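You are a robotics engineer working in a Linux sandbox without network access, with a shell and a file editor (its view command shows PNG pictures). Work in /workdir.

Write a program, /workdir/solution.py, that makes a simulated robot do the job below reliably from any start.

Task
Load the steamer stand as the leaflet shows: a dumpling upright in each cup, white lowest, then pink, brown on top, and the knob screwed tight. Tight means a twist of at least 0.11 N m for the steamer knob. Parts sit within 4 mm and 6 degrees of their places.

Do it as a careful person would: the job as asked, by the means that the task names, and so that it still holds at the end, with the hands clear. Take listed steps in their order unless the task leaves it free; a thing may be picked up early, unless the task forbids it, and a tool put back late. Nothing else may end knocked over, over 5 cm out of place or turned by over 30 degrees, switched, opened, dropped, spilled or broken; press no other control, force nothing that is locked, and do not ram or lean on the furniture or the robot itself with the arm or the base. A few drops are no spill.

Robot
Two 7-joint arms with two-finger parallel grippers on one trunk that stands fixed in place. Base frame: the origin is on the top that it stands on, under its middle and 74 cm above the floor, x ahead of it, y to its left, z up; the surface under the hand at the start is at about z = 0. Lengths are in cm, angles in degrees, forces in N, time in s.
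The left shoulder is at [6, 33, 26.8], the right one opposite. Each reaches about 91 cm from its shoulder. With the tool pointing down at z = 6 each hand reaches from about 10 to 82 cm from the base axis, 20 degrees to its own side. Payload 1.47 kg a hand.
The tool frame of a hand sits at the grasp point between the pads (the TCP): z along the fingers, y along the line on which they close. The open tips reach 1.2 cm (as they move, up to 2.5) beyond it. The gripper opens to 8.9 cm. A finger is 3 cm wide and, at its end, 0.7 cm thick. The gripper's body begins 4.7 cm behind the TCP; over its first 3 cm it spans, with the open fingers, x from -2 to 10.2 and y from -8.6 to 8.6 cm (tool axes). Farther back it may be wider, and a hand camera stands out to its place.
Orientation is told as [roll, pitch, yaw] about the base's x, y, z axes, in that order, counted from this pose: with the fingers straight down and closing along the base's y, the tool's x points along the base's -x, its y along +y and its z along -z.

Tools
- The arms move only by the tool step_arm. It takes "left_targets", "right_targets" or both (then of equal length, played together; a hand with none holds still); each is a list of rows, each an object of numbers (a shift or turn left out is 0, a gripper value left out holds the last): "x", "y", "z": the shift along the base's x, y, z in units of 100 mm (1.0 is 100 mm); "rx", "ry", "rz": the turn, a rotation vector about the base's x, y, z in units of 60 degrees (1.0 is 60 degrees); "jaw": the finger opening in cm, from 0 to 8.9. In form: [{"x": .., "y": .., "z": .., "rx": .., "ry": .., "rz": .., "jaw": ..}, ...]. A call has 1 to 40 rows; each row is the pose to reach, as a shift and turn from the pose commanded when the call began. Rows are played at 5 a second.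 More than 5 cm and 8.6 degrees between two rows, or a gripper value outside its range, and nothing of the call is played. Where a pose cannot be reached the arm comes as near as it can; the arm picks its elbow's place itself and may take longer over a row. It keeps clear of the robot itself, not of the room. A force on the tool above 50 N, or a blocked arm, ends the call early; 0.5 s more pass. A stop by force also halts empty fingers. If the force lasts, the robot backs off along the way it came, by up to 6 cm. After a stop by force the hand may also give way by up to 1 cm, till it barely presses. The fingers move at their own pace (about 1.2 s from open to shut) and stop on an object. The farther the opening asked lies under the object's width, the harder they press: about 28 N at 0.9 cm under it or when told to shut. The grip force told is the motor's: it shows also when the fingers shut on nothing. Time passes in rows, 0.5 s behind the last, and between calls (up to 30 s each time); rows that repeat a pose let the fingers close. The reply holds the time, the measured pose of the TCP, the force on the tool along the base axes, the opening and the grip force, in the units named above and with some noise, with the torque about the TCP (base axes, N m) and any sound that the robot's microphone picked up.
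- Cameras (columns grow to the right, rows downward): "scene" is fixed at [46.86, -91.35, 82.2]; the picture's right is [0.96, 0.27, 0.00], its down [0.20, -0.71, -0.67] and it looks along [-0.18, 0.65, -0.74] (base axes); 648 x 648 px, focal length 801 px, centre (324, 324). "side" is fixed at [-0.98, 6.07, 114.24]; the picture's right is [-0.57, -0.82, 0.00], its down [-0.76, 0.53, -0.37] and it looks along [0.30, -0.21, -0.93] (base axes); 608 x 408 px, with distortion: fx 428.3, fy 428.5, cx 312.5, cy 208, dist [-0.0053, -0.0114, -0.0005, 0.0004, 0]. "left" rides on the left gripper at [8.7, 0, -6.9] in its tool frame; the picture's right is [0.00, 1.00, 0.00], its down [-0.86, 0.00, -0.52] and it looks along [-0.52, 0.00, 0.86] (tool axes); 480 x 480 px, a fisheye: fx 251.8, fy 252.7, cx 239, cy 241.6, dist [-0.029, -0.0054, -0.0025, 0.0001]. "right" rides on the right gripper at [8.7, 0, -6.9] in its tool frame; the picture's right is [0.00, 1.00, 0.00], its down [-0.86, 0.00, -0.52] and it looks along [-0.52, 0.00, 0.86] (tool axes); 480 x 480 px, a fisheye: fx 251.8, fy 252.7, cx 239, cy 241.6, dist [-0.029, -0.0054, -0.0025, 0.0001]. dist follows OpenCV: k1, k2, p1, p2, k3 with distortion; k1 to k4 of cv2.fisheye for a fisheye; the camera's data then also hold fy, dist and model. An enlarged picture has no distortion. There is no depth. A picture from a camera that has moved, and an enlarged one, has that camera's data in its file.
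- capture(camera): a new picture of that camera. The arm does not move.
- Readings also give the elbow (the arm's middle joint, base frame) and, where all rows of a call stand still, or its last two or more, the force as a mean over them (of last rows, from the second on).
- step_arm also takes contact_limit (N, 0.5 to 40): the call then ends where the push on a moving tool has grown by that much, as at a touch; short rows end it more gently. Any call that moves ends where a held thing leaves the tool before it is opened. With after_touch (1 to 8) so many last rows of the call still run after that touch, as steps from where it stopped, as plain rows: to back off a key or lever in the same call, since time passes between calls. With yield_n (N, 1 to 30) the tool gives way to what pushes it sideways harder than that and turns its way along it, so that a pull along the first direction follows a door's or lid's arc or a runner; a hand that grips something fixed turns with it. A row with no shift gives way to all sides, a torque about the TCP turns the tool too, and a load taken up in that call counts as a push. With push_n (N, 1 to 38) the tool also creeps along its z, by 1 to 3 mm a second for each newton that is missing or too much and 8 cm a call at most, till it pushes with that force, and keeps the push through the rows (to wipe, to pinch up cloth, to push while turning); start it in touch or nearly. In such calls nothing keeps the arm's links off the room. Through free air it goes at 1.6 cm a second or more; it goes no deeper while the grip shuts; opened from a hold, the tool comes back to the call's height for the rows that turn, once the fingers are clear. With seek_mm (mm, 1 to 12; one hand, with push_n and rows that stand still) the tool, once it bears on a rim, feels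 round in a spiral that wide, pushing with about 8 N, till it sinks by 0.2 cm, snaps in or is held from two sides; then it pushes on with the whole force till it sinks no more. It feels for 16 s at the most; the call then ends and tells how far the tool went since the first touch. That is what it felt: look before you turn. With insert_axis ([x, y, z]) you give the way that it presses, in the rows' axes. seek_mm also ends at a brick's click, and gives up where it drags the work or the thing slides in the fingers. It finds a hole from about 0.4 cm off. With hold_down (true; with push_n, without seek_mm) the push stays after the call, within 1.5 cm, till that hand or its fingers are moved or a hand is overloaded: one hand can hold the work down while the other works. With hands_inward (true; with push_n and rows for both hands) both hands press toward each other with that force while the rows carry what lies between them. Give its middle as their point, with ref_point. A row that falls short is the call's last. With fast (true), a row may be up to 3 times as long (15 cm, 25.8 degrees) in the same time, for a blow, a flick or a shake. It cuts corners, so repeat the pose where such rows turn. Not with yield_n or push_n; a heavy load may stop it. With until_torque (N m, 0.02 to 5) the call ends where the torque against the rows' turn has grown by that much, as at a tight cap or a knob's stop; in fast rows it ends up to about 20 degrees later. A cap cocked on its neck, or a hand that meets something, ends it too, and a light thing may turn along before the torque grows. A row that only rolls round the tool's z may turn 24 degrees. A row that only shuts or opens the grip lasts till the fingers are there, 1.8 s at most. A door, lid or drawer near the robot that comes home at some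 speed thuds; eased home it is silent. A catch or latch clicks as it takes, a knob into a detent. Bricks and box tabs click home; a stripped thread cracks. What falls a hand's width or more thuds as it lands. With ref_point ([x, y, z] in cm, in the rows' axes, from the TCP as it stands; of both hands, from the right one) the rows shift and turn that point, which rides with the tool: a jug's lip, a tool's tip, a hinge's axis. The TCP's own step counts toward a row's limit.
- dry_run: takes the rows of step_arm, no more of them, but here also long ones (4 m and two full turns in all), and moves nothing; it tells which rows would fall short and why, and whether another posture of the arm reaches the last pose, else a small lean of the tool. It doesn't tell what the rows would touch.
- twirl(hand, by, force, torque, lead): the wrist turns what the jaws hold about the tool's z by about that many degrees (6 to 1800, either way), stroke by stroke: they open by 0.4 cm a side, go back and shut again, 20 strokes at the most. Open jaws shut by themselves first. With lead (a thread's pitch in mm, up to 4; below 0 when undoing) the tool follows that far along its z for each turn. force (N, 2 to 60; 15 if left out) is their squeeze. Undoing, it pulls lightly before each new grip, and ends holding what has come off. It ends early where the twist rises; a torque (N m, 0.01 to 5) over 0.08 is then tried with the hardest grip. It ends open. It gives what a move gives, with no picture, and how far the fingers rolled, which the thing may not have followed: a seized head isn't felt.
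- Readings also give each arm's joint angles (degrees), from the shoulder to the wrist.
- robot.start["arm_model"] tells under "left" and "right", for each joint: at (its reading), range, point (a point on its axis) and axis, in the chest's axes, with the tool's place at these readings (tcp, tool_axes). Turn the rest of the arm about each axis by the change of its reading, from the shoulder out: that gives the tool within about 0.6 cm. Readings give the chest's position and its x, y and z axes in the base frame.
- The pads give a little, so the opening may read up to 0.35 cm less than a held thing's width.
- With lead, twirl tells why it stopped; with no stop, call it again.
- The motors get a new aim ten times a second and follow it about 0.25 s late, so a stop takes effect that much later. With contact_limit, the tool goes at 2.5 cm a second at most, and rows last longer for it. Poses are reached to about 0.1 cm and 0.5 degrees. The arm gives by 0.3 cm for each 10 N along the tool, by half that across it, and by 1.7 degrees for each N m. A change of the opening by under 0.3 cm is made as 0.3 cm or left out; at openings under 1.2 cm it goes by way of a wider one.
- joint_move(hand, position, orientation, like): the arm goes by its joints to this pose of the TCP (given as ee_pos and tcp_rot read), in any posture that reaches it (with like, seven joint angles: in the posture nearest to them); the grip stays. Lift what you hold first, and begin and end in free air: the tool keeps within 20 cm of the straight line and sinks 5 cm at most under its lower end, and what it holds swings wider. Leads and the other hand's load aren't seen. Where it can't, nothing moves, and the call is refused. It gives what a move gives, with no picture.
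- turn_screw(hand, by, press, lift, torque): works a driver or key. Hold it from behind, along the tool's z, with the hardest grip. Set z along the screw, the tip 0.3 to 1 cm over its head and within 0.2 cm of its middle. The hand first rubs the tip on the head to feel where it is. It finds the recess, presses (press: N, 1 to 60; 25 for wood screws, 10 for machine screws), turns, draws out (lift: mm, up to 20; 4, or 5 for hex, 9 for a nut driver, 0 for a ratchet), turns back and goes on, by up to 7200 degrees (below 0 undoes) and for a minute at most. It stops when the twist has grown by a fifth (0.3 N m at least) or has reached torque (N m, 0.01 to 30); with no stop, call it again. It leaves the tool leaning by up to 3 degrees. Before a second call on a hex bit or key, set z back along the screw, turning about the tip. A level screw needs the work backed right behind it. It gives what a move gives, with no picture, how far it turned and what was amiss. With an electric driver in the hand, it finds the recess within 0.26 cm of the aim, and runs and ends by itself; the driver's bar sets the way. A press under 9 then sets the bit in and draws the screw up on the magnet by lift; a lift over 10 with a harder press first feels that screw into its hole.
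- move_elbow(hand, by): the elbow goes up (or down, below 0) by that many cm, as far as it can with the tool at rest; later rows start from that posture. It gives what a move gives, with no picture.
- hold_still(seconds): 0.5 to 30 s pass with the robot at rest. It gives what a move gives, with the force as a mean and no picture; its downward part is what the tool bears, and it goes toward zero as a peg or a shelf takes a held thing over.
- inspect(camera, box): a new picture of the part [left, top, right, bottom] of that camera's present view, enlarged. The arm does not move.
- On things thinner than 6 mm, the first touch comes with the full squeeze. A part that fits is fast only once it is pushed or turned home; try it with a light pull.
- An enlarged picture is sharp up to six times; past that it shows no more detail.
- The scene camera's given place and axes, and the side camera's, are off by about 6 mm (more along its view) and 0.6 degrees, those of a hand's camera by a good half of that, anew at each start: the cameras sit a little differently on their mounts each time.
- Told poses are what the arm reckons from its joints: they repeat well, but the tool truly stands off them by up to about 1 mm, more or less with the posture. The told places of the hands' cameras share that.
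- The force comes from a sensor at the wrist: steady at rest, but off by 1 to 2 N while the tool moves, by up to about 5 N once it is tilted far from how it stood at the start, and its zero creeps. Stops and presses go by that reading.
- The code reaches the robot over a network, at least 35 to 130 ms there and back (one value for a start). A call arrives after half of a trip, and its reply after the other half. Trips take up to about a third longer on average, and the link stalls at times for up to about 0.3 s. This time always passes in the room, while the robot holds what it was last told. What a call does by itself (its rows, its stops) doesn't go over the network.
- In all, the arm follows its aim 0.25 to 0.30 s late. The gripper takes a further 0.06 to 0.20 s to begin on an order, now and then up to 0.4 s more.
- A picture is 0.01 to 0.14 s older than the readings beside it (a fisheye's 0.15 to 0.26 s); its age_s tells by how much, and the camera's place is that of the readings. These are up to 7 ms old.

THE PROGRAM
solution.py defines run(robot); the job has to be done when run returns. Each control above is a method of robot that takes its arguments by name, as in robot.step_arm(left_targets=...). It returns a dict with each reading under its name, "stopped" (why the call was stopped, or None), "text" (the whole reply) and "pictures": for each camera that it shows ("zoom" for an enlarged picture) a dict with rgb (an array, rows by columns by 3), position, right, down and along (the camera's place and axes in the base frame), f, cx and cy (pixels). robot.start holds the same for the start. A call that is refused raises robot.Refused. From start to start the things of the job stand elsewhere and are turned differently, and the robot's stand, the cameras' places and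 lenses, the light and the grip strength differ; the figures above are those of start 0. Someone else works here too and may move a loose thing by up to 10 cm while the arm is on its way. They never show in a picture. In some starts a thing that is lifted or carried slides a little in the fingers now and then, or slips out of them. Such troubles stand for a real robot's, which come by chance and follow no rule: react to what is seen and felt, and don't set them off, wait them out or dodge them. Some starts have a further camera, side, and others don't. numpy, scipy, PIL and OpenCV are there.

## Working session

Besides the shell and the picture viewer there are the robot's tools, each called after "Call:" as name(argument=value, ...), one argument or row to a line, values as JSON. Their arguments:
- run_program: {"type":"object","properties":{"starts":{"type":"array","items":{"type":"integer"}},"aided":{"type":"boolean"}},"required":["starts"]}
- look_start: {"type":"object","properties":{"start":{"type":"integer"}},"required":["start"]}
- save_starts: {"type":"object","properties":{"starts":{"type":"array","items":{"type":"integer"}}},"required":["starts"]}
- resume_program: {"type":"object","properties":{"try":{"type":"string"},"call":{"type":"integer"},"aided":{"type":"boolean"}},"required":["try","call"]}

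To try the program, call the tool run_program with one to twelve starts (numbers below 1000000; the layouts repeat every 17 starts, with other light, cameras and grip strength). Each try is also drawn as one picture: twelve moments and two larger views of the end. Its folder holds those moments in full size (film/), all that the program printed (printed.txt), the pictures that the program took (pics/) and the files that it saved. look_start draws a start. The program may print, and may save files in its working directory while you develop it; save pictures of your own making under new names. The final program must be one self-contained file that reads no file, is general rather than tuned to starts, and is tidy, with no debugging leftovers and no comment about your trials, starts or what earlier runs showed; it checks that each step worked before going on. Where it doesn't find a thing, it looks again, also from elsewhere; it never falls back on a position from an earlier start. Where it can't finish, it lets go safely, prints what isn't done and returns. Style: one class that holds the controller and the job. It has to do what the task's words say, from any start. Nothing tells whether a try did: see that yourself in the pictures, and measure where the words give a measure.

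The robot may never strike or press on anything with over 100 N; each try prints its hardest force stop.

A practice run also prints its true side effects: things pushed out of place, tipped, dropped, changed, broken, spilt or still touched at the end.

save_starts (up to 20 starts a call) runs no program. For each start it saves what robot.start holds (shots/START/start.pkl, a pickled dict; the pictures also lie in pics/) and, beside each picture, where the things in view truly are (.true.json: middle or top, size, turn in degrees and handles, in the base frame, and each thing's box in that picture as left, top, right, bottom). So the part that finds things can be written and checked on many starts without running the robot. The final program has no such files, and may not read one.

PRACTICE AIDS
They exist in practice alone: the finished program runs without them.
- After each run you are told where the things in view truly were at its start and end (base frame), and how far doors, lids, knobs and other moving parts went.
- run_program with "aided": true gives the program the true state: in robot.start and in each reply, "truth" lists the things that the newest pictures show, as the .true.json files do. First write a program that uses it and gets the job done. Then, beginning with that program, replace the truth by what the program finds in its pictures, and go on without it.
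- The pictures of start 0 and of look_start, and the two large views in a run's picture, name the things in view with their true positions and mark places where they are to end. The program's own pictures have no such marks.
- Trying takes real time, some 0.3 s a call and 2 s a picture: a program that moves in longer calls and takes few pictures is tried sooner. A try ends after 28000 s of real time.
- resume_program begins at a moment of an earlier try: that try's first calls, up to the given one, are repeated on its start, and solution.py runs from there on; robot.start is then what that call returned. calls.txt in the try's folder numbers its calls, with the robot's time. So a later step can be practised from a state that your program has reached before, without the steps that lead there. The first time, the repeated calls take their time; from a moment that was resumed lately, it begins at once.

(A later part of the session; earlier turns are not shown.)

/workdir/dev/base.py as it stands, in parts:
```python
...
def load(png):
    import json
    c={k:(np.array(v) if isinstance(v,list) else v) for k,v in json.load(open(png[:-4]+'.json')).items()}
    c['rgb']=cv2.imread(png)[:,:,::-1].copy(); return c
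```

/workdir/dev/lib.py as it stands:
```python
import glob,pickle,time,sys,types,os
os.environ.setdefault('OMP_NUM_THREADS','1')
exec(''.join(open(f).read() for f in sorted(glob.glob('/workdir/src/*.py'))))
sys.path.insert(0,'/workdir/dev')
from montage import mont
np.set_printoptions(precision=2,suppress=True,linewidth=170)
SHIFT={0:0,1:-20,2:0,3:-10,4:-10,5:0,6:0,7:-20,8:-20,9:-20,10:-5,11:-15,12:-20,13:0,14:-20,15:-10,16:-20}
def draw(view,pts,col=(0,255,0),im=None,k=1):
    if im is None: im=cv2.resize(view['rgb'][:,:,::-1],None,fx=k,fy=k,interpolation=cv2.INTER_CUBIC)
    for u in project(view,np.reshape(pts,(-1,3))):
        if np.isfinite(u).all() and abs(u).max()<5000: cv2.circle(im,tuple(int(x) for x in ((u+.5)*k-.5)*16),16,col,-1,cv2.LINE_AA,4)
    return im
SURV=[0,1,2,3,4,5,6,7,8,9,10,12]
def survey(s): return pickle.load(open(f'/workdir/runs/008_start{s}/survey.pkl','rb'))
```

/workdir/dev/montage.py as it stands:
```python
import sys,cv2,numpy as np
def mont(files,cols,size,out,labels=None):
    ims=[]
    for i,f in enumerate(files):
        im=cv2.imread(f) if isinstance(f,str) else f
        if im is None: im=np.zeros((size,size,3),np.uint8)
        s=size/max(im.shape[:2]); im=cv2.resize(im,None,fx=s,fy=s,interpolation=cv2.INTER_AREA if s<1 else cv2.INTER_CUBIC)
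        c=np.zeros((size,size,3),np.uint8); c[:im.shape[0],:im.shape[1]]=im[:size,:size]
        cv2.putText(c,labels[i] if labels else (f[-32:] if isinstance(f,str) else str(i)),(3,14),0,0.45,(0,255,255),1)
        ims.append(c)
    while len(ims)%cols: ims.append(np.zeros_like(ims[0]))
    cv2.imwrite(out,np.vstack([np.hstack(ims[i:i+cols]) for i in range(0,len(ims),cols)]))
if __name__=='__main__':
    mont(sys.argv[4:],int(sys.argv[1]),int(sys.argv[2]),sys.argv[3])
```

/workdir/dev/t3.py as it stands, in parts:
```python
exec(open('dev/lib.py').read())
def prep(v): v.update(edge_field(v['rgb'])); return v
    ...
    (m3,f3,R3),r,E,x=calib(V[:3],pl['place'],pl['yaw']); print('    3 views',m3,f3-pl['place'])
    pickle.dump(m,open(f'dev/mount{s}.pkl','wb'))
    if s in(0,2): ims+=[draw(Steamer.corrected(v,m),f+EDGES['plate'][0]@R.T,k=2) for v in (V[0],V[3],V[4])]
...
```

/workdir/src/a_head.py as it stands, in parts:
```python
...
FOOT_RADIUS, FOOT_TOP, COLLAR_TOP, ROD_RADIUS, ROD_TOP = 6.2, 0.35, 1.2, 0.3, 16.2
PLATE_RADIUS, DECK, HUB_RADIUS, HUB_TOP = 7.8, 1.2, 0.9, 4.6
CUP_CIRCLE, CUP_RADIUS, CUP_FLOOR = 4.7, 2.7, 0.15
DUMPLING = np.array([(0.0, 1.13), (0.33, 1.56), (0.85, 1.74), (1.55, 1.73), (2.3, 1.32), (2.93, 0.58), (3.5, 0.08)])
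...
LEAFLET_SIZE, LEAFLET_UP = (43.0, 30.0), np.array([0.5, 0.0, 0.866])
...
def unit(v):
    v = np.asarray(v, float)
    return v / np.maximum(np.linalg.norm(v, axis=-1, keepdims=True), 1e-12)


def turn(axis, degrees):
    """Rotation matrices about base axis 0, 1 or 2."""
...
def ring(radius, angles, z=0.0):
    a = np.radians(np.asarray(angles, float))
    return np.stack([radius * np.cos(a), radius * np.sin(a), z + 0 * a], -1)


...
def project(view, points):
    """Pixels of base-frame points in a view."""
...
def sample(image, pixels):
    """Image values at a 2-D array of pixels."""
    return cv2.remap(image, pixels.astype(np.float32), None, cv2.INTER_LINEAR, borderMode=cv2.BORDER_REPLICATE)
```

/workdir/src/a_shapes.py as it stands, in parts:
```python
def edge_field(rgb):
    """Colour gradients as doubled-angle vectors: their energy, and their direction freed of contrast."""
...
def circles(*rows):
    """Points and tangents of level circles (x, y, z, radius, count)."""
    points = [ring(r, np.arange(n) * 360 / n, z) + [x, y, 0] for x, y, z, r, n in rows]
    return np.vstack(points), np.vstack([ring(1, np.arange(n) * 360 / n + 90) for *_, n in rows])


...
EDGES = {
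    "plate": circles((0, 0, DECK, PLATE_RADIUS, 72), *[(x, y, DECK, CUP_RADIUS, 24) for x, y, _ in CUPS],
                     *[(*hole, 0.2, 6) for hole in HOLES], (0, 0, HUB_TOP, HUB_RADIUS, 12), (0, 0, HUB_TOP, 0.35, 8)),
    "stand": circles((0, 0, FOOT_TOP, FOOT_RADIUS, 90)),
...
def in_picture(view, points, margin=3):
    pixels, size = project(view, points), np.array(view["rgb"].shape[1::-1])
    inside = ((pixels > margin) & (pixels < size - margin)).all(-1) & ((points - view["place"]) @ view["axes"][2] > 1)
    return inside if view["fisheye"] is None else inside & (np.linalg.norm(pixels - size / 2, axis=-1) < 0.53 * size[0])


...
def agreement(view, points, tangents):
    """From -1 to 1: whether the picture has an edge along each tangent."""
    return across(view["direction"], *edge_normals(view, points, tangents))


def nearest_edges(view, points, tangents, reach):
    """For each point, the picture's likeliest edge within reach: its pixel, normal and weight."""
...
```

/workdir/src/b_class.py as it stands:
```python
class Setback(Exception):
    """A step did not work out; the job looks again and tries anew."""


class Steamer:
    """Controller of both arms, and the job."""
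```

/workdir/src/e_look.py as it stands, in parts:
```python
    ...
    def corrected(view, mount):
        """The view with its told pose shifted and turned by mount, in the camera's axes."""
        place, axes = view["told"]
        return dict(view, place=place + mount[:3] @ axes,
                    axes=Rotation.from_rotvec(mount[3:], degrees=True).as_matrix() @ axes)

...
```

View /workdir/dev/m1.png

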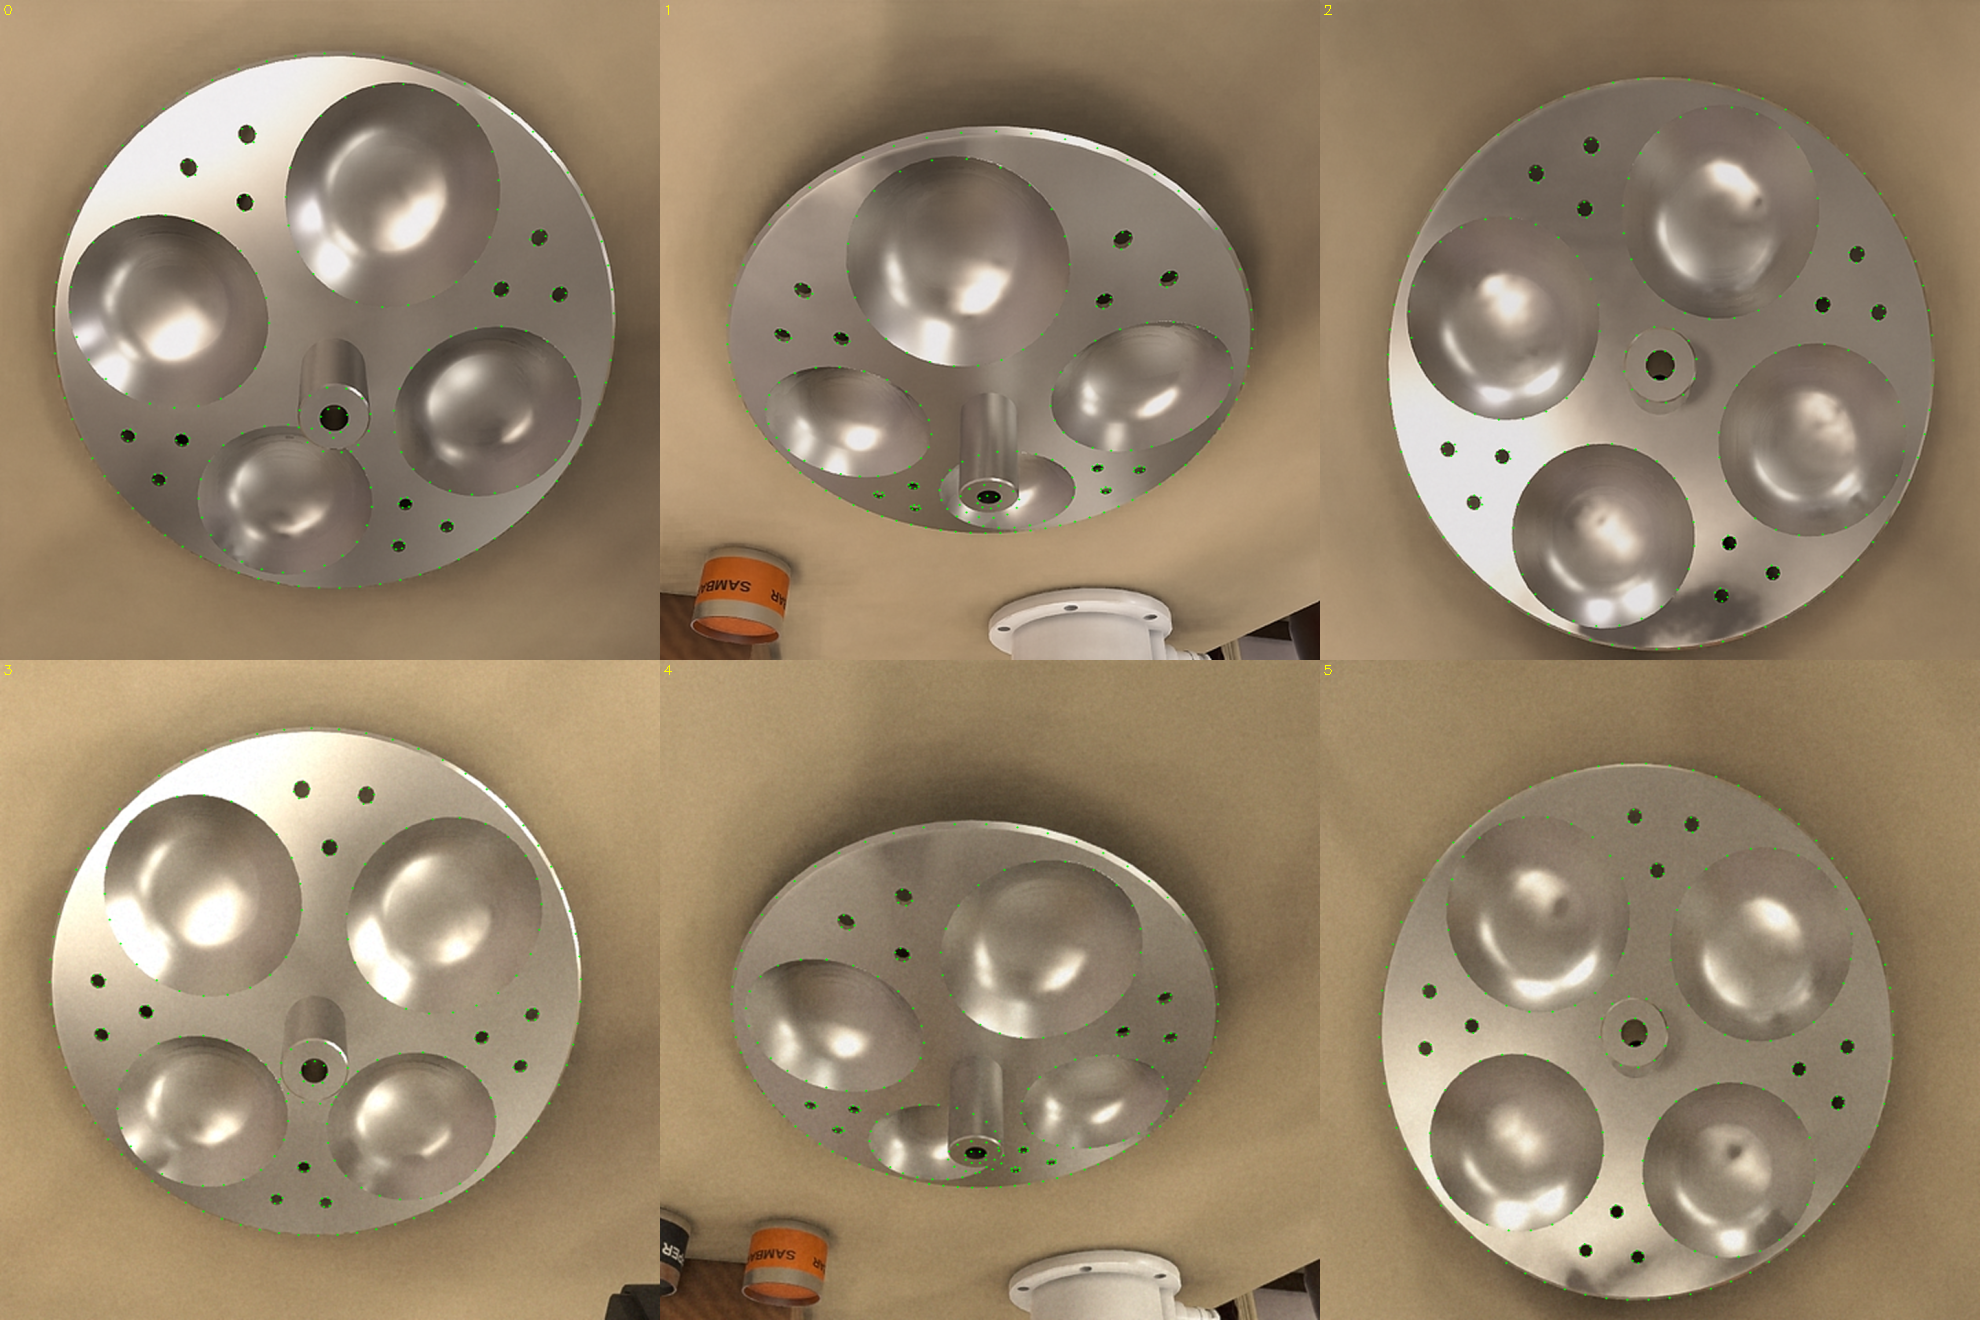

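```bash
cd /workdir && cat > dev/t4.py <<'E'
exec(open('dev/lib.py').read())
def prep(v): v.update(edge_field(v['rgb'])); return v
names=['deck','R','cupR','cupC','h1','h2','ha','hr','hubtop','hubr','bore','dzrim']
g0=np.array([1.35,7.8,2.7,4.7,5,6.4,7.5,.2,4.6,.9,.35,0])
def model(g):
    D,R,cr,cc,h1,h2,ha,hr,ht,hub,bore,dz=g
    H=np.vstack([ring(r,np.arange(4)*90+a,D) for r,a in((h1,45),(h2,45-ha),(h2,45+ha))])
    return circles((0,0,D+dz,R,72),*[(x,y,D,cr,24) for x,y,_ in ring(cc,[0,90,180,270])],*[(*h,hr,6) for h in H],(0,0,ht,hub,12),(0,0,ht,bore,8))
G=[]
for s in SURV:
    o=survey(s); pl=o['calib'][0][0]; V=[prep(v) for _,v in o['calib']]
    sig=np.r_[.4,.4,.8,.4,.4,.4, 1,1,10,.01,np.ones(12)*.2]; x=np.zeros(len(sig)); x[:6]=pickle.load(open(f'dev/mount{s}.pkl','rb'))/sig[:6]
    def state(x):
        p=x*sig; P,T=model(g0+p[10:]); R=turn(2,pl['yaw']+p[8]); 
        return [dict(Steamer.corrected(v,p[:6]),focal=v['focal']*(1+p[9]*float(sys.argv[1]))) for v in V],pl['place']+[p[6],p[7],0]+P@R.T,T@R.T
    for reach in (.3,.2,.15,.1,.1):
        C,P,T=state(x); E=[nearest_edges(c,P,T,reach) for c in C]
        def res(x):
            C,P,T=state(x); return np.concatenate([((project(c,P)-px)*n).sum(1)/sc for c,(px,n,w,sc) in zip(C,E)])
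        w=np.concatenate([e[2] for e in E])
        def fun(x):
            r=res(x)/(reach/3); return np.r_[w*np.sign(r)*np.sqrt(np.log1p(r*r)),x*.3]
        x=least_squares(fun,x,method='lm',max_nfev=200).x
    p=x*sig; print(s,p[:6],p[6:9],'f %.4f'%p[9],g0+p[10:],'%.3f'%np.median(abs(res(x)[w>.4]))); G.append(g0+p[10:])
np.set_printoptions(precision=3); print(names); print(np.median(G,0),np.std(G,0))
E
python dev/t4.py 0; python dev/t4.py 1
```

```text
0 [-0.07 -0.03  0.15 -0.03  0.29 -0.31] [-0.04  0.02 -0.49] f 0.0000 [ 1.43  7.74  2.71  4.72  5.02  6.43  7.45  0.2   4.64  0.85  0.35 -0.01] 0.008
1 [-0.12  0.09 -0.3  -0.04 -0.4   0.3 ] [-0.01 -0.01  0.53] f 0.0000 [ 1.42  7.72  2.7   4.72  5.01  6.42  7.46  0.19  4.62  0.89  0.34 -0.  ] 0.007
2 [ 0.46  0.19 -1.08 -0.25  0.14 -0.15] [ 0.01 -0.01  0.23] f 0.0000 [ 1.41  7.78  2.69  4.7   5.    6.4   7.45  0.19  4.64  0.86  0.34 -0.14] 0.011
3 [ 0.31  0.09 -0.67 -0.12  0.05  0.11] [-0.   -0.05  0.32] f 0.0000 [ 1.53  7.75  2.7   4.73  5.03  6.44  7.44  0.18  4.74  0.86  0.33 -0.01] 0.010
4 [ 0.33  0.09 -0.01  0.11 -0.11  0.09] [-0.01  0.12 -0.53] f 0.0000 [ 1.33  7.67  2.68  4.68  4.98  6.38  7.45  0.18  4.52  0.87  0.33 -0.01] 0.009
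5 [-0.2  -0.12  0.22 -0.05  0.37  0.26] [-0.02 -0.04 -0.11] f 0.0000 [ 1.3   7.75  2.68  4.69  4.98  6.38  7.44  0.19  4.49  0.87  0.35 -0.11] 0.015
6 [-0.21  0.02 -0.34 -0.04 -0.48 -0.21] [-0.04  0.01 -0.06] f 0.0000 [ 1.41  7.68  2.69  4.69  4.99  6.39  7.45  0.2   4.6   0.84  0.35 -0.  ] 0.009
7 [ 0.17 -0.25 -0.54 -0.13  0.11 -0.05] [-0.    0.04 -0.08] f 0.0000 [ 1.4   7.73  2.7   4.72  5.02  6.43  7.45  0.18  4.62  0.85  0.33 -0.01] 0.008
8 [-0.62 -0.55  0.43 -0.08 -0.07 -0.13] [0.06 0.01 0.33] f 0.0000 [ 1.36  7.67  2.68  4.68  4.97  6.37  7.45  0.18  4.55  0.86  0.33 -0.  ] 0.011
9 [-0.37 -0.23  0.49  0.37 -0.62  0.15] [ 0.02 -0.02 -0.16] f 0.0000 [1.42 7.7  2.69 4.7  5.   6.4  7.46 0.18 4.62 0.83 0.33 0.  ] 0.011
10 [ 0.02  0.23 -0.88 -0.05 -0.4   0.01] [ 0.02 -0.05  0.24] f 0.0000 [ 1.47  7.69  2.68  4.69  4.99  6.39  7.45  0.18  4.66  0.84  0.33 -0.  ] 0.008
12 [-0.14 -0.03 -0.44  0.37  0.18  0.11] [-0.01 -0.01 -0.65] f 0.0000 [ 1.41  7.67  2.68  4.68  4.98  6.37  7.43  0.19  4.59  0.9   0.34 -0.01] 0.007
['deck', 'R', 'cupR', 'cupC', 'h1', 'h2', 'ha', 'hr', 'hubtop', 'hubr', 'bore', 'dzrim']
[ 1.413  7.714  2.69   4.698  4.995  6.397  7.451  0.186  4.617  0.859  0.336 -0.006] [0.057 0.036 0.009 0.017 0.018 0.023 0.007 0.007 0.064 0.018 0.008 0.046]
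0 [-0.07 -0.03  0.08 -0.04  0.28 -0.29] [-0.04  0.02 -0.47] f 0.0045 [ 1.42  7.73  2.7   4.72  5.01  6.42  7.45  0.2   4.63  0.84  0.35 -0.02] 0.007
1 [-0.12  0.09 -0.31 -0.05 -0.4   0.3 ] [-0.01 -0.01  0.53] f 0.0006 [ 1.41  7.72  2.7   4.72  5.01  6.42  7.46  0.19  4.62  0.89  0.34 -0.01] 0.007
2 [ 0.45  0.15 -0.74 -0.15  0.13 -0.19] [ 0.01 -0.01  0.19] f -0.0155 [ 1.42  7.73  2.69  4.7   5.    6.4   7.45  0.19  4.63  0.86  0.34 -0.05] 0.011
3 [ 0.32  0.09 -0.71 -0.14  0.06  0.1 ] [-0.   -0.05  0.32] f 0.0028 [ 1.53  7.75  2.7   4.73  5.03  6.43  7.44  0.18  4.74  0.86  0.33 -0.01] 0.010
4 [ 0.33  0.09  0.04  0.12 -0.11  0.09] [-0.01  0.12 -0.53] f -0.0032 [ 1.34  7.68  2.68  4.68  4.98  6.38  7.45  0.18  4.52  0.87  0.33 -0.01] 0.009
5 [-0.2  -0.12  0.21 -0.06  0.37  0.26] [-0.02 -0.04 -0.11] f 0.0008 [ 1.3   7.75  2.68  4.68  4.98  6.38  7.44  0.19  4.49  0.87  0.35 -0.11] 0.015
6 [-0.21  0.02 -0.35 -0.05 -0.49 -0.21] [-0.04  0.01 -0.06] f 0.0006 [ 1.41  7.68  2.69  4.69  4.99  6.39  7.45  0.2   4.6   0.85  0.35 -0.  ] 0.009
7 [ 0.17 -0.24 -0.46 -0.14  0.11 -0.07] [-0.    0.04 -0.09] f -0.0046 [ 1.42  7.74  2.7   4.72  5.02  6.43  7.46  0.18  4.64  0.89  0.33 -0.01] 0.008
8 [-0.62 -0.54  0.43 -0.09 -0.07 -0.12] [0.06 0.01 0.33] f 0.0004 [ 1.36  7.67  2.68  4.68  4.97  6.37  7.46  0.18  4.55  0.86  0.33 -0.01] 0.011
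9 [-0.37 -0.22  0.54  0.36 -0.62  0.15] [ 0.02 -0.02 -0.16] f -0.0042 [1.43 7.71 2.69 4.71 5.   6.41 7.45 0.18 4.63 0.84 0.33 0.  ] 0.011
10 [ 0.02  0.23 -0.87 -0.05 -0.4   0.  ] [ 0.02 -0.05  0.24] f -0.0006 [ 1.47  7.69  2.68  4.69  4.99  6.39  7.45  0.18  4.66  0.84  0.33 -0.  ] 0.008
12 [-0.15 -0.02 -0.37  0.34  0.16  0.12] [-0.01 -0.01 -0.63] f -0.0017 [ 1.41  7.66  2.68  4.67  4.97  6.36  7.43  0.19  4.59  0.9   0.34 -0.02] 0.008
['deck', 'R', 'cupR', 'cupC', 'h1', 'h2', 'ha', 'hr', 'hubtop', 'hubr', 'bore', 'dzrim']
[ 1.417  7.718  2.691  4.697  4.994  6.396  7.452  0.186  4.623  0.862  0.336 -0.008] [0.056 0.03  0.009 0.017 0.019 0.023 0.007 0.007 0.064 0.019 0.008 0.031]
```

```bash
cd /workdir && python - <<'E'
p='src/a_head.py'; s=open(p).read()
s=s.replace("PLATE_RADIUS, DECK, HUB_RADIUS, HUB_TOP = 7.8, 1.2, 0.9, 4.6","PLATE_RADIUS, DECK, HUB_RADIUS, HUB_TOP = 7.8, 1.4, 0.9, 4.6")
s=s.replace("4.7, 2.7, 0.15","4.7, 2.7, 0.2")
open(p,'w').write(s)
p='src/a_shapes.py'; s=open(p).read()
s=s.replace("(0, 0, DECK, PLATE_RADIUS, 72)","(0, 0, DECK, PLATE_RADIUS - 0.07, 72)").replace("(*hole, 0.2, 6)","(*hole, 0.19, 6)").replace("(0, 0, HUB_TOP, HUB_RADIUS, 12), (0, 0, HUB_TOP, 0.35, 8)","(0, 0, HUB_TOP, 0.87, 12), (0, 0, HUB_TOP, 0.34, 8)")
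open(p,'w').write(s)
E
mv src/b_class.py src/b_0class.py
sed -i 's/^    (m,f,R),r,E,x=calib(V,pl\[.place.\],pl\[.yaw.\],True)/    (m,f,R),r,E,x=calib(V,pl["place"],pl["yaw"]); x=np.r_[x,0]/' dev/t3.py; python dev/t3.py | cut -c1-150
cat > dev/t5.py <<'E'
exec(open('dev/lib.py').read())
def prep(v,m): v.update(edge_field(v['rgb'])); return Steamer.corrected(v,m)
def grid(x0,x1,y0,y1,pitch,z=0): 
    x,y=np.meshgrid(np.arange(x0,x1,pitch),np.arange(y0,y1,pitch),indexing='ij'); return np.dstack([x,y,z+0*x])
def lines(*rows):
    P=[np.linspace(a,b,n) for a,b,n in rows]; return np.vstack(P),np.vstack([np.tile(unit(np.subtract(b,a)),(n,1)) for a,b,n in rows])
top=LEAFLET_UP*30; W=np.array([0,43,0]); O=np.zeros(3)
LF=lines((O,W,20),(O,top,20),(W,W+top,20),(top,top+W,10))
CT=lines((O,[50,0,0],40),(O,[0,-25,0],20))
ims=[]
for s in SURV:
    o=survey(s); m=pickle.load(open(f'dev/mount{s}.pkl','rb')); V=[prep(v,m*float(sys.argv[1])) for v in o['survey']]; t0=time.time(); out=[]
    for (P,T),G in((LF,grid(45,66,-70,-20,.4)),(CT,grid(5,30,-95,-45,.4,16))):
        pts=G.reshape(-1,1,3)+P; sc=sum((agreement(v,pts,T)*in_picture(v,pts)).mean(1) for v in V).reshape(G.shape[:2])
        k=np.unravel_index(sc.argmax(),sc.shape); b=G[k]; far=abs(G[...,1]-b[1])>2
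        print(s,b-[0,SHIFT[s],0],'%.2f / %.2f'%(sc.max(),sc[far].max()),end='    '); out.append(b+P)
    print('%.1fs'%(time.time()-t0))
    if s in(0,1): ims+=[draw(v,np.vstack(out),k=2) for v in V[:3]]
mont(ims,3,660,'dev/m1.png')
E
python dev/t5.py 0; python dev/t5.py 1
```

```text
0 mount [-0.07 -0.08  0.2   0.05  0.28 -0.29] err [-0.04  0.02  0.02] -0.5 med [0.12 0.11 0.12 0.14 0.14] scale 0.000 0.1s
    3 views [-0.11 -0.05  0.22 -0.03  0.13  0.15] [-0.04  0.02  0.  ]
1 mount [-0.13  0.08 -0.28 -0.02 -0.41  0.28] err [-0.01 -0.01  0.01] 0.5 med [0.12 0.12 0.13 0.15 0.09] scale 0.000 0.1s
    3 views [-0.08  0.06 -0.27 -0.01 -0.27  0.13] [-0.01 -0.02 -0.  ]
2 mount [ 0.47  0.11 -1.11 -0.08  0.15 -0.16] err [ 0.01 -0.01 -0.01] 0.2 med [0.13 0.09 0.12 0.13 0.13] scale 0.000 0.2s
    3 views [ 0.39  0.11 -1.12 -0.06 -0.07 -0.04] [ 0.01 -0.01 -0.  ]
3 mount [ 0.33  0.06 -0.58 -0.11  0.09  0.11] err [-0.01 -0.04  0.13] 0.3 med [0.14 0.13 0.17 0.16 0.16] scale 0.000 0.1s
    3 views [ 0.23  0.03 -0.46 -0.18 -0.18  0.2 ] [-0.   -0.05 -0.  ]
4 mount [ 0.36  0.11 -0.14  0.13 -0.05  0.09] err [-0.01  0.12 -0.08] -0.5 med [0.13 0.11 0.12 0.15 0.13] scale 0.000 0.1s
    3 views [ 0.32  0.12 -0.22  0.19 -0.14  0.08] [-0.01  0.12  0.  ]
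5 mount [-0.19 -0.15  0.12  0.04  0.38  0.28] err [-0.02 -0.04 -0.12] -0.1 med [0.17 0.15 0.17 0.19 0.16] scale 0.000 0.1s
    3 views [-0.42 -0.04  0.01 -0.06 -0.29  0.87] [-0.02 -0.04  0.  ]
6 mount [-0.21  0.04 -0.42 -0.06 -0.49 -0.23] err [-0.04  0.    0.  ] -0.1 med [0.13 0.13 0.19 0.12 0.13] scale 0.000 0.1s
    3 views [-0.48  0.06 -0.43 -0.09 -1.41  1.42] [-0.04  0.01 -0.  ]
7 mount [ 0.19 -0.28 -0.5  -0.08  0.15 -0.06] err [-0.    0.04 -0.  ] -0.1 med [0.12 0.11 0.16 0.14 0.15] scale 0.000 0.1s
    3 views [ 0.09 -0.29 -0.5  -0.05 -0.13  0.15] [-0.    0.04 -0.  ]
8 mount [-0.64 -0.51  0.29 -0.11 -0.11 -0.1 ] err [ 0.05  0.   -0.04] 0.4 med [0.22 0.12 0.13 0.13 0.14] scale 0.000 0.2s
    3 views [-0.49 -0.54  0.23  0.01  0.28 -0.21] [0.06 0.01 0.01]
9 mount [-0.36 -0.24  0.45  0.4  -0.6   0.14] err [ 0.02 -0.02  0.01] -0.2 med [0.13 0.11 0.16 0.14 0.12] scale 0.000 0.1s
    3 views [-0.23 -0.22  0.44  0.35 -0.24 -0.03] [ 0.02 -0.01  0.01]
10 mount [ 0.03  0.24 -0.97 -0.03 -0.38  0.03] err [ 0.02 -0.05  0.06] 0.3 med [0.14 0.11 0.15 0.13 0.13] scale 0.000 0.1s
    3 views [ 0.1   0.21 -0.93 -0.05 -0.19 -0.12] [ 0.02 -0.05 -0.  ]
12 mount [-0.12  0.01 -0.59  0.35  0.24  0.11] err [-0.01 -0.02  0.01] -0.7 med [0.14 0.12 0.14 0.16 0.13] scale 0.000 0.1s
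    3 views [-0.21  0.03 -0.59  0.28  0.06  0.  ] [-0.01 -0.01 -0.  ]
0 [ 54.6 -35.2   0. ] 1.74 / 1.10    0 [ 11.4 -58.6  16. ] 1.89 / 0.89    1.2s
1 [ 54.2 -37.6   0. ] 1.96 / 1.25    1 [ 11.4 -60.6  16. ] 1.44 / 1.15    1.2s
2 [ 55.  -35.2   0. ] 1.58 / 0.82    2 [ 11.4 -60.2  16. ] 2.06 / 1.22    1.1s
3 [ 55.4 -36.4   0. ] 1.89 / 1.06    3 [ 11.8 -60.2  16. ] 1.56 / 1.03    1.1s
4 [ 55.8 -37.6   0. ] 2.07 / 1.18    4 [ 11. -61.  16.] 1.45 / 1.25    1.1s
5 [ 54.6 -35.2   0. ] 1.85 / 1.09    5 [ 11.4 -58.2  16. ] 1.53 / 1.40    1.1s
6 [ 55.  -36.4   0. ] 2.03 / 0.97    6 [ 11.4 -60.2  16. ] 2.57 / 1.97    1.1s
7 [ 55.  -35.2   0. ] 1.75 / 0.99    7 [ 11.8 -60.2  16. ] 1.39 / 0.92    1.1s
8 [ 54.6 -34.8   0. ] 1.72 / 1.33    8 [ 11.8 -60.2  16. ] 1.33 / 1.21    1.3s
9 [ 55.4 -35.6   0. ] 2.12 / 1.15    9 [ 11.4 -61.4  16. ] 1.39 / 1.19    1.4s
10 [ 55.  -35.4   0. ] 1.74 / 0.97    10 [ 11.4 -60.   16. ] 1.83 / 1.19    1.4s
12 [ 55. -36.   0.] 1.92 / 1.28    12 [ 11.4 -60.6  16. ] 1.42 / 1.25    1.4s
0 [ 55.  -35.2   0. ] 1.89 / 1.14    0 [ 11.4 -58.2  16. ] 1.88 / 1.76    1.4s
1 [ 54.2 -37.6   0. ] 1.98 / 1.28    1 [ 11.8 -60.6  16. ] 1.41 / 1.16    1.2s
2 [ 55.  -35.2   0. ] 1.88 / 1.06    2 [ 11.4 -60.2  16. ] 1.90 / 1.62    1.1s
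3 [ 55.4 -36.4   0. ] 1.94 / 1.05    3 [ 11.4 -60.6  16. ] 1.51 / 1.13    1.2s
4 [ 55.4 -37.6   0. ] 2.06 / 1.14    4 [ 11.4 -60.6  16. ] 1.53 / 1.28    1.2s
5 [ 55.  -35.2   0. ] 2.01 / 1.07    5 [ 11.4 -60.2  16. ] 1.79 / 1.52    1.2s
6 [ 55.  -36.4   0. ] 2.01 / 1.14    6 [ 11.  -58.2  16. ] 1.99 / 1.77    1.2s
7 [ 55.  -35.6   0. ] 2.11 / 1.14    7 [ 11.4 -60.6  16. ] 1.40 / 1.07    1.3s
8 [ 55.  -35.6   0. ] 2.06 / 1.25    8 [ 11.8 -60.6  16. ] 1.35 / 1.01    1.3s
9 [ 55.  -35.2   0. ] 2.14 / 1.20    9 [ 11.4 -60.6  16. ] 1.42 / 1.17    1.4s
10 [ 55. -35.   0.] 1.91 / 1.19    10 [ 11.4 -60.4  16. ] 1.61 / 1.02    1.3s
12 [ 55.4 -36.    0. ] 2.05 / 1.23    12 [ 11.4 -61.   16. ] 1.43 / 1.21    1.2s
```

View /workdir/dev/m1.png

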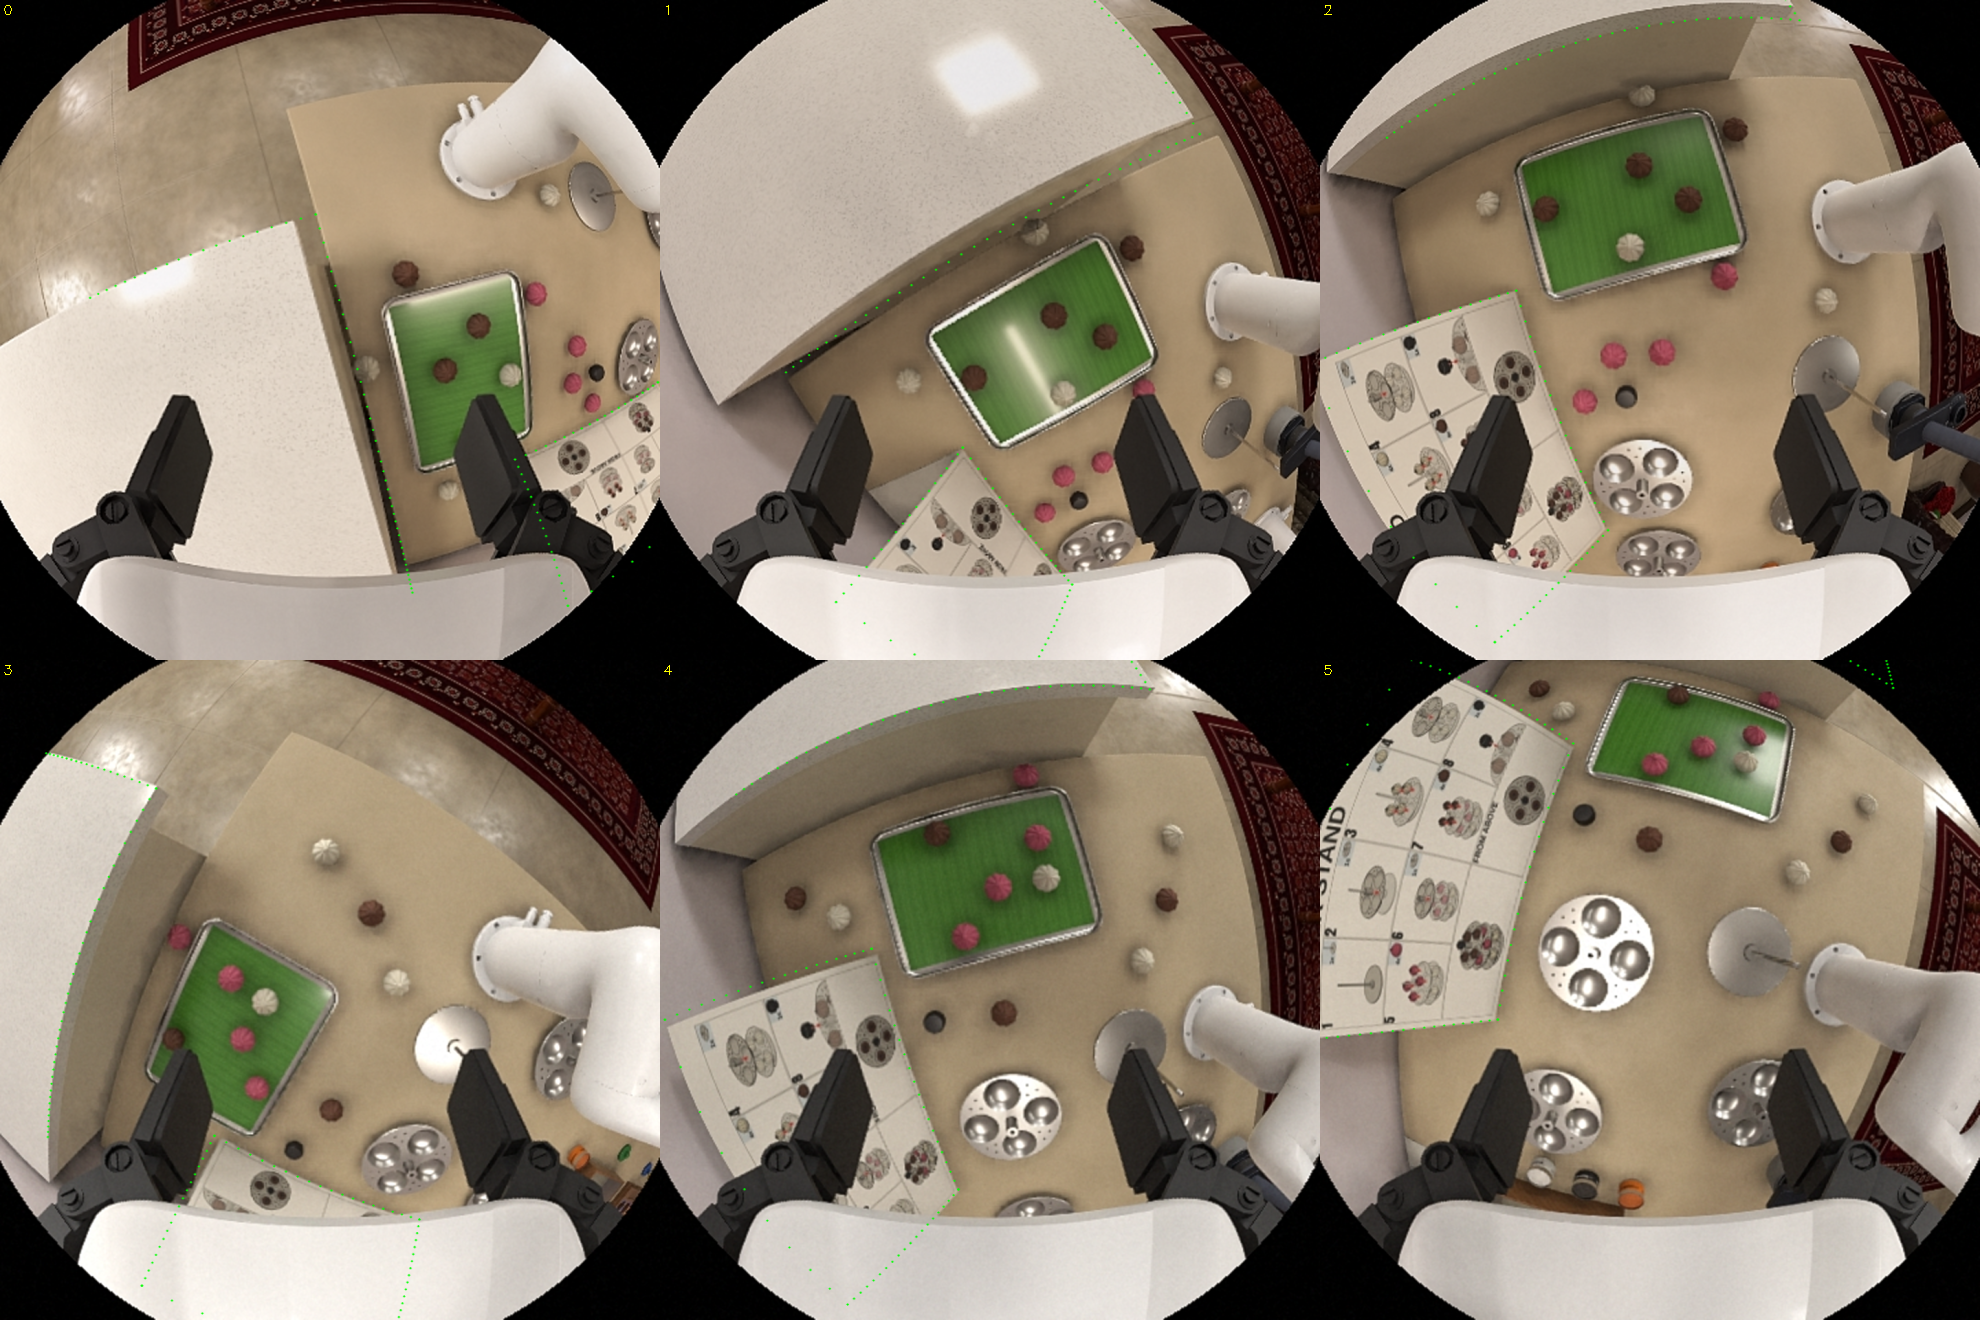

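```bash
cd /workdir && cat > dev/t6.py <<'E'
exec(open('dev/t5.py').read().split('ims=[]')[0])
P,T=lines((O+[20,0,0],[60,0,0],40))
tot=0
G=np.dstack(np.meshgrid([0.],np.arange(-66,-56,.1),np.arange(-1,19,.1),indexing='ij')).reshape(100,3,200).transpose(0,2,1) if 0 else None
y,z=np.meshgrid(np.arange(-66,-56,.1),np.arange(-1,19,.1),indexing='ij'); G=np.dstack([0*y,y,z])
P2,T2=lines((O+[0,-63,0],[0,-80,0],20)); x,z2=np.meshgrid(np.arange(6,16,.1),np.arange(-1,19,.1),indexing='ij'); G2=np.dstack([x,0*x,z2]); tot2=0
for s in SURV:
    o=survey(s); m=pickle.load(open(f'dev/mount{s}.pkl','rb')); V=[prep(v,m) for v in o['survey']]
    pts=G.reshape(-1,1,3)+P+[0,SHIFT[s],0]; tot=tot+sum((agreement(v,pts,T)*in_picture(v,pts)).mean(1) for v in V).reshape(y.shape)
    pts=G2.reshape(-1,1,3)+P2+[0,SHIFT[s],0]; tot2=tot2+sum((agreement(v,pts,T2)*in_picture(v,pts)).mean(1) for v in V).reshape(y.shape)
for t,g in((tot,G),(tot2,G2)):
    t=t.astype(np.float32); pk=(cv2.dilate(t,np.ones((11,11)))==t); k=np.argsort(-t[pk])[:6]; print(np.c_[g[pk][k],t[pk][k]/12])
E
python dev/t6.py
cat > dev/t7.py <<'E'
exec(open('dev/t5.py').read().split('ims=[]')[0])
ims=[]
for s in SURV:
    o=survey(s); m=pickle.load(open(f'dev/mount{s}.pkl','rb')); V=[prep(v,m) for v in o['survey']]
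    G=grid(0,75,-85,15,.15,.5); 
    def green(v):
        t=np.log(sample(v['rgb'],project(v,G)).astype(float)+15); return ((t[...,1]-t[...,0])>.05)&((t[...,1]-t[...,2])>.2)&in_picture(v,G)
    M=sum(green(v).astype(int) for v in V); n,lab,st,_=cv2.connectedComponentsWithStats((M>=1).astype(np.uint8)); k=1+st[1:,4].argmax()
    r=cv2.minAreaRect(G[lab==k][:,:2].astype(np.float32)); print(s,np.array(r[0]),np.array(r[1]),r[2])
    if s in(0,1,5):
        c=np.array([*r[0],0]); R=turn(2,r[2]); g=grid(-18,18,-18,18,.05,1.3)@R.T+c
        for v in V[1:3]:
            im=sample(v['rgb'],project(v,g))[:,:,::-1].copy()
            for k in range(0,720,40): cv2.line(im,(k,355),(k,365),(0,0,255)); cv2.line(im,(355,k),(365,k),(0,0,255))
            ims.append(im)
mont(ims,3,660,'dev/m1.png')
E
python dev/t7.py
```

```text
[[ -0.   -59.8   -1.     2.84]
 [ -0.   -58.1   -0.5    2.82]
 [ -0.   -58.     1.3    2.68]
 [ -0.   -60.1   16.8    2.24]
 [ -0.   -60.3   13.6    2.06]
 [ -0.   -58.3   18.9    1.63]]
[[11.5   0.   16.5   1.25]
 [ 6.    0.   10.4   0.57]
 [ 7.4   0.   12.    0.56]
 [15.3   0.   -1.    0.44]
 [ 9.9   0.    5.8   0.41]
 [ 9.8   0.    5.    0.39]]
0 [ 36.53 -42.47] [19.35 26.25] 90.0
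1 [ 36.75 -62.73] [19.65 26.7 ] 90.0
2 [ 36.52 -42.25] [26.25 19.5 ] 0.0
3 [ 36.6  -52.38] [26.4  19.65] -0.0
4 [ 36.45 -52.3 ] [26.4 19.8] 0.0
5 [ 36.45 -42.47] [19.95 26.4 ] 90.0
6 [ 36.38 -42.62] [19.65 26.55] 90.0
7 [ 36.15 -62.2 ] [19.8 26.7] 90.0
8 [ 36.67 -62.88] [19.95 26.85] 90.0
9 [ 36.64 -62.65] [26.64 19.96] 0.5672649145126343
10 [ 36.75 -47.65] [19.8 26.7] 90.0
12 [ 36.38 -62.42] [19.65 26.55] 90.0
```

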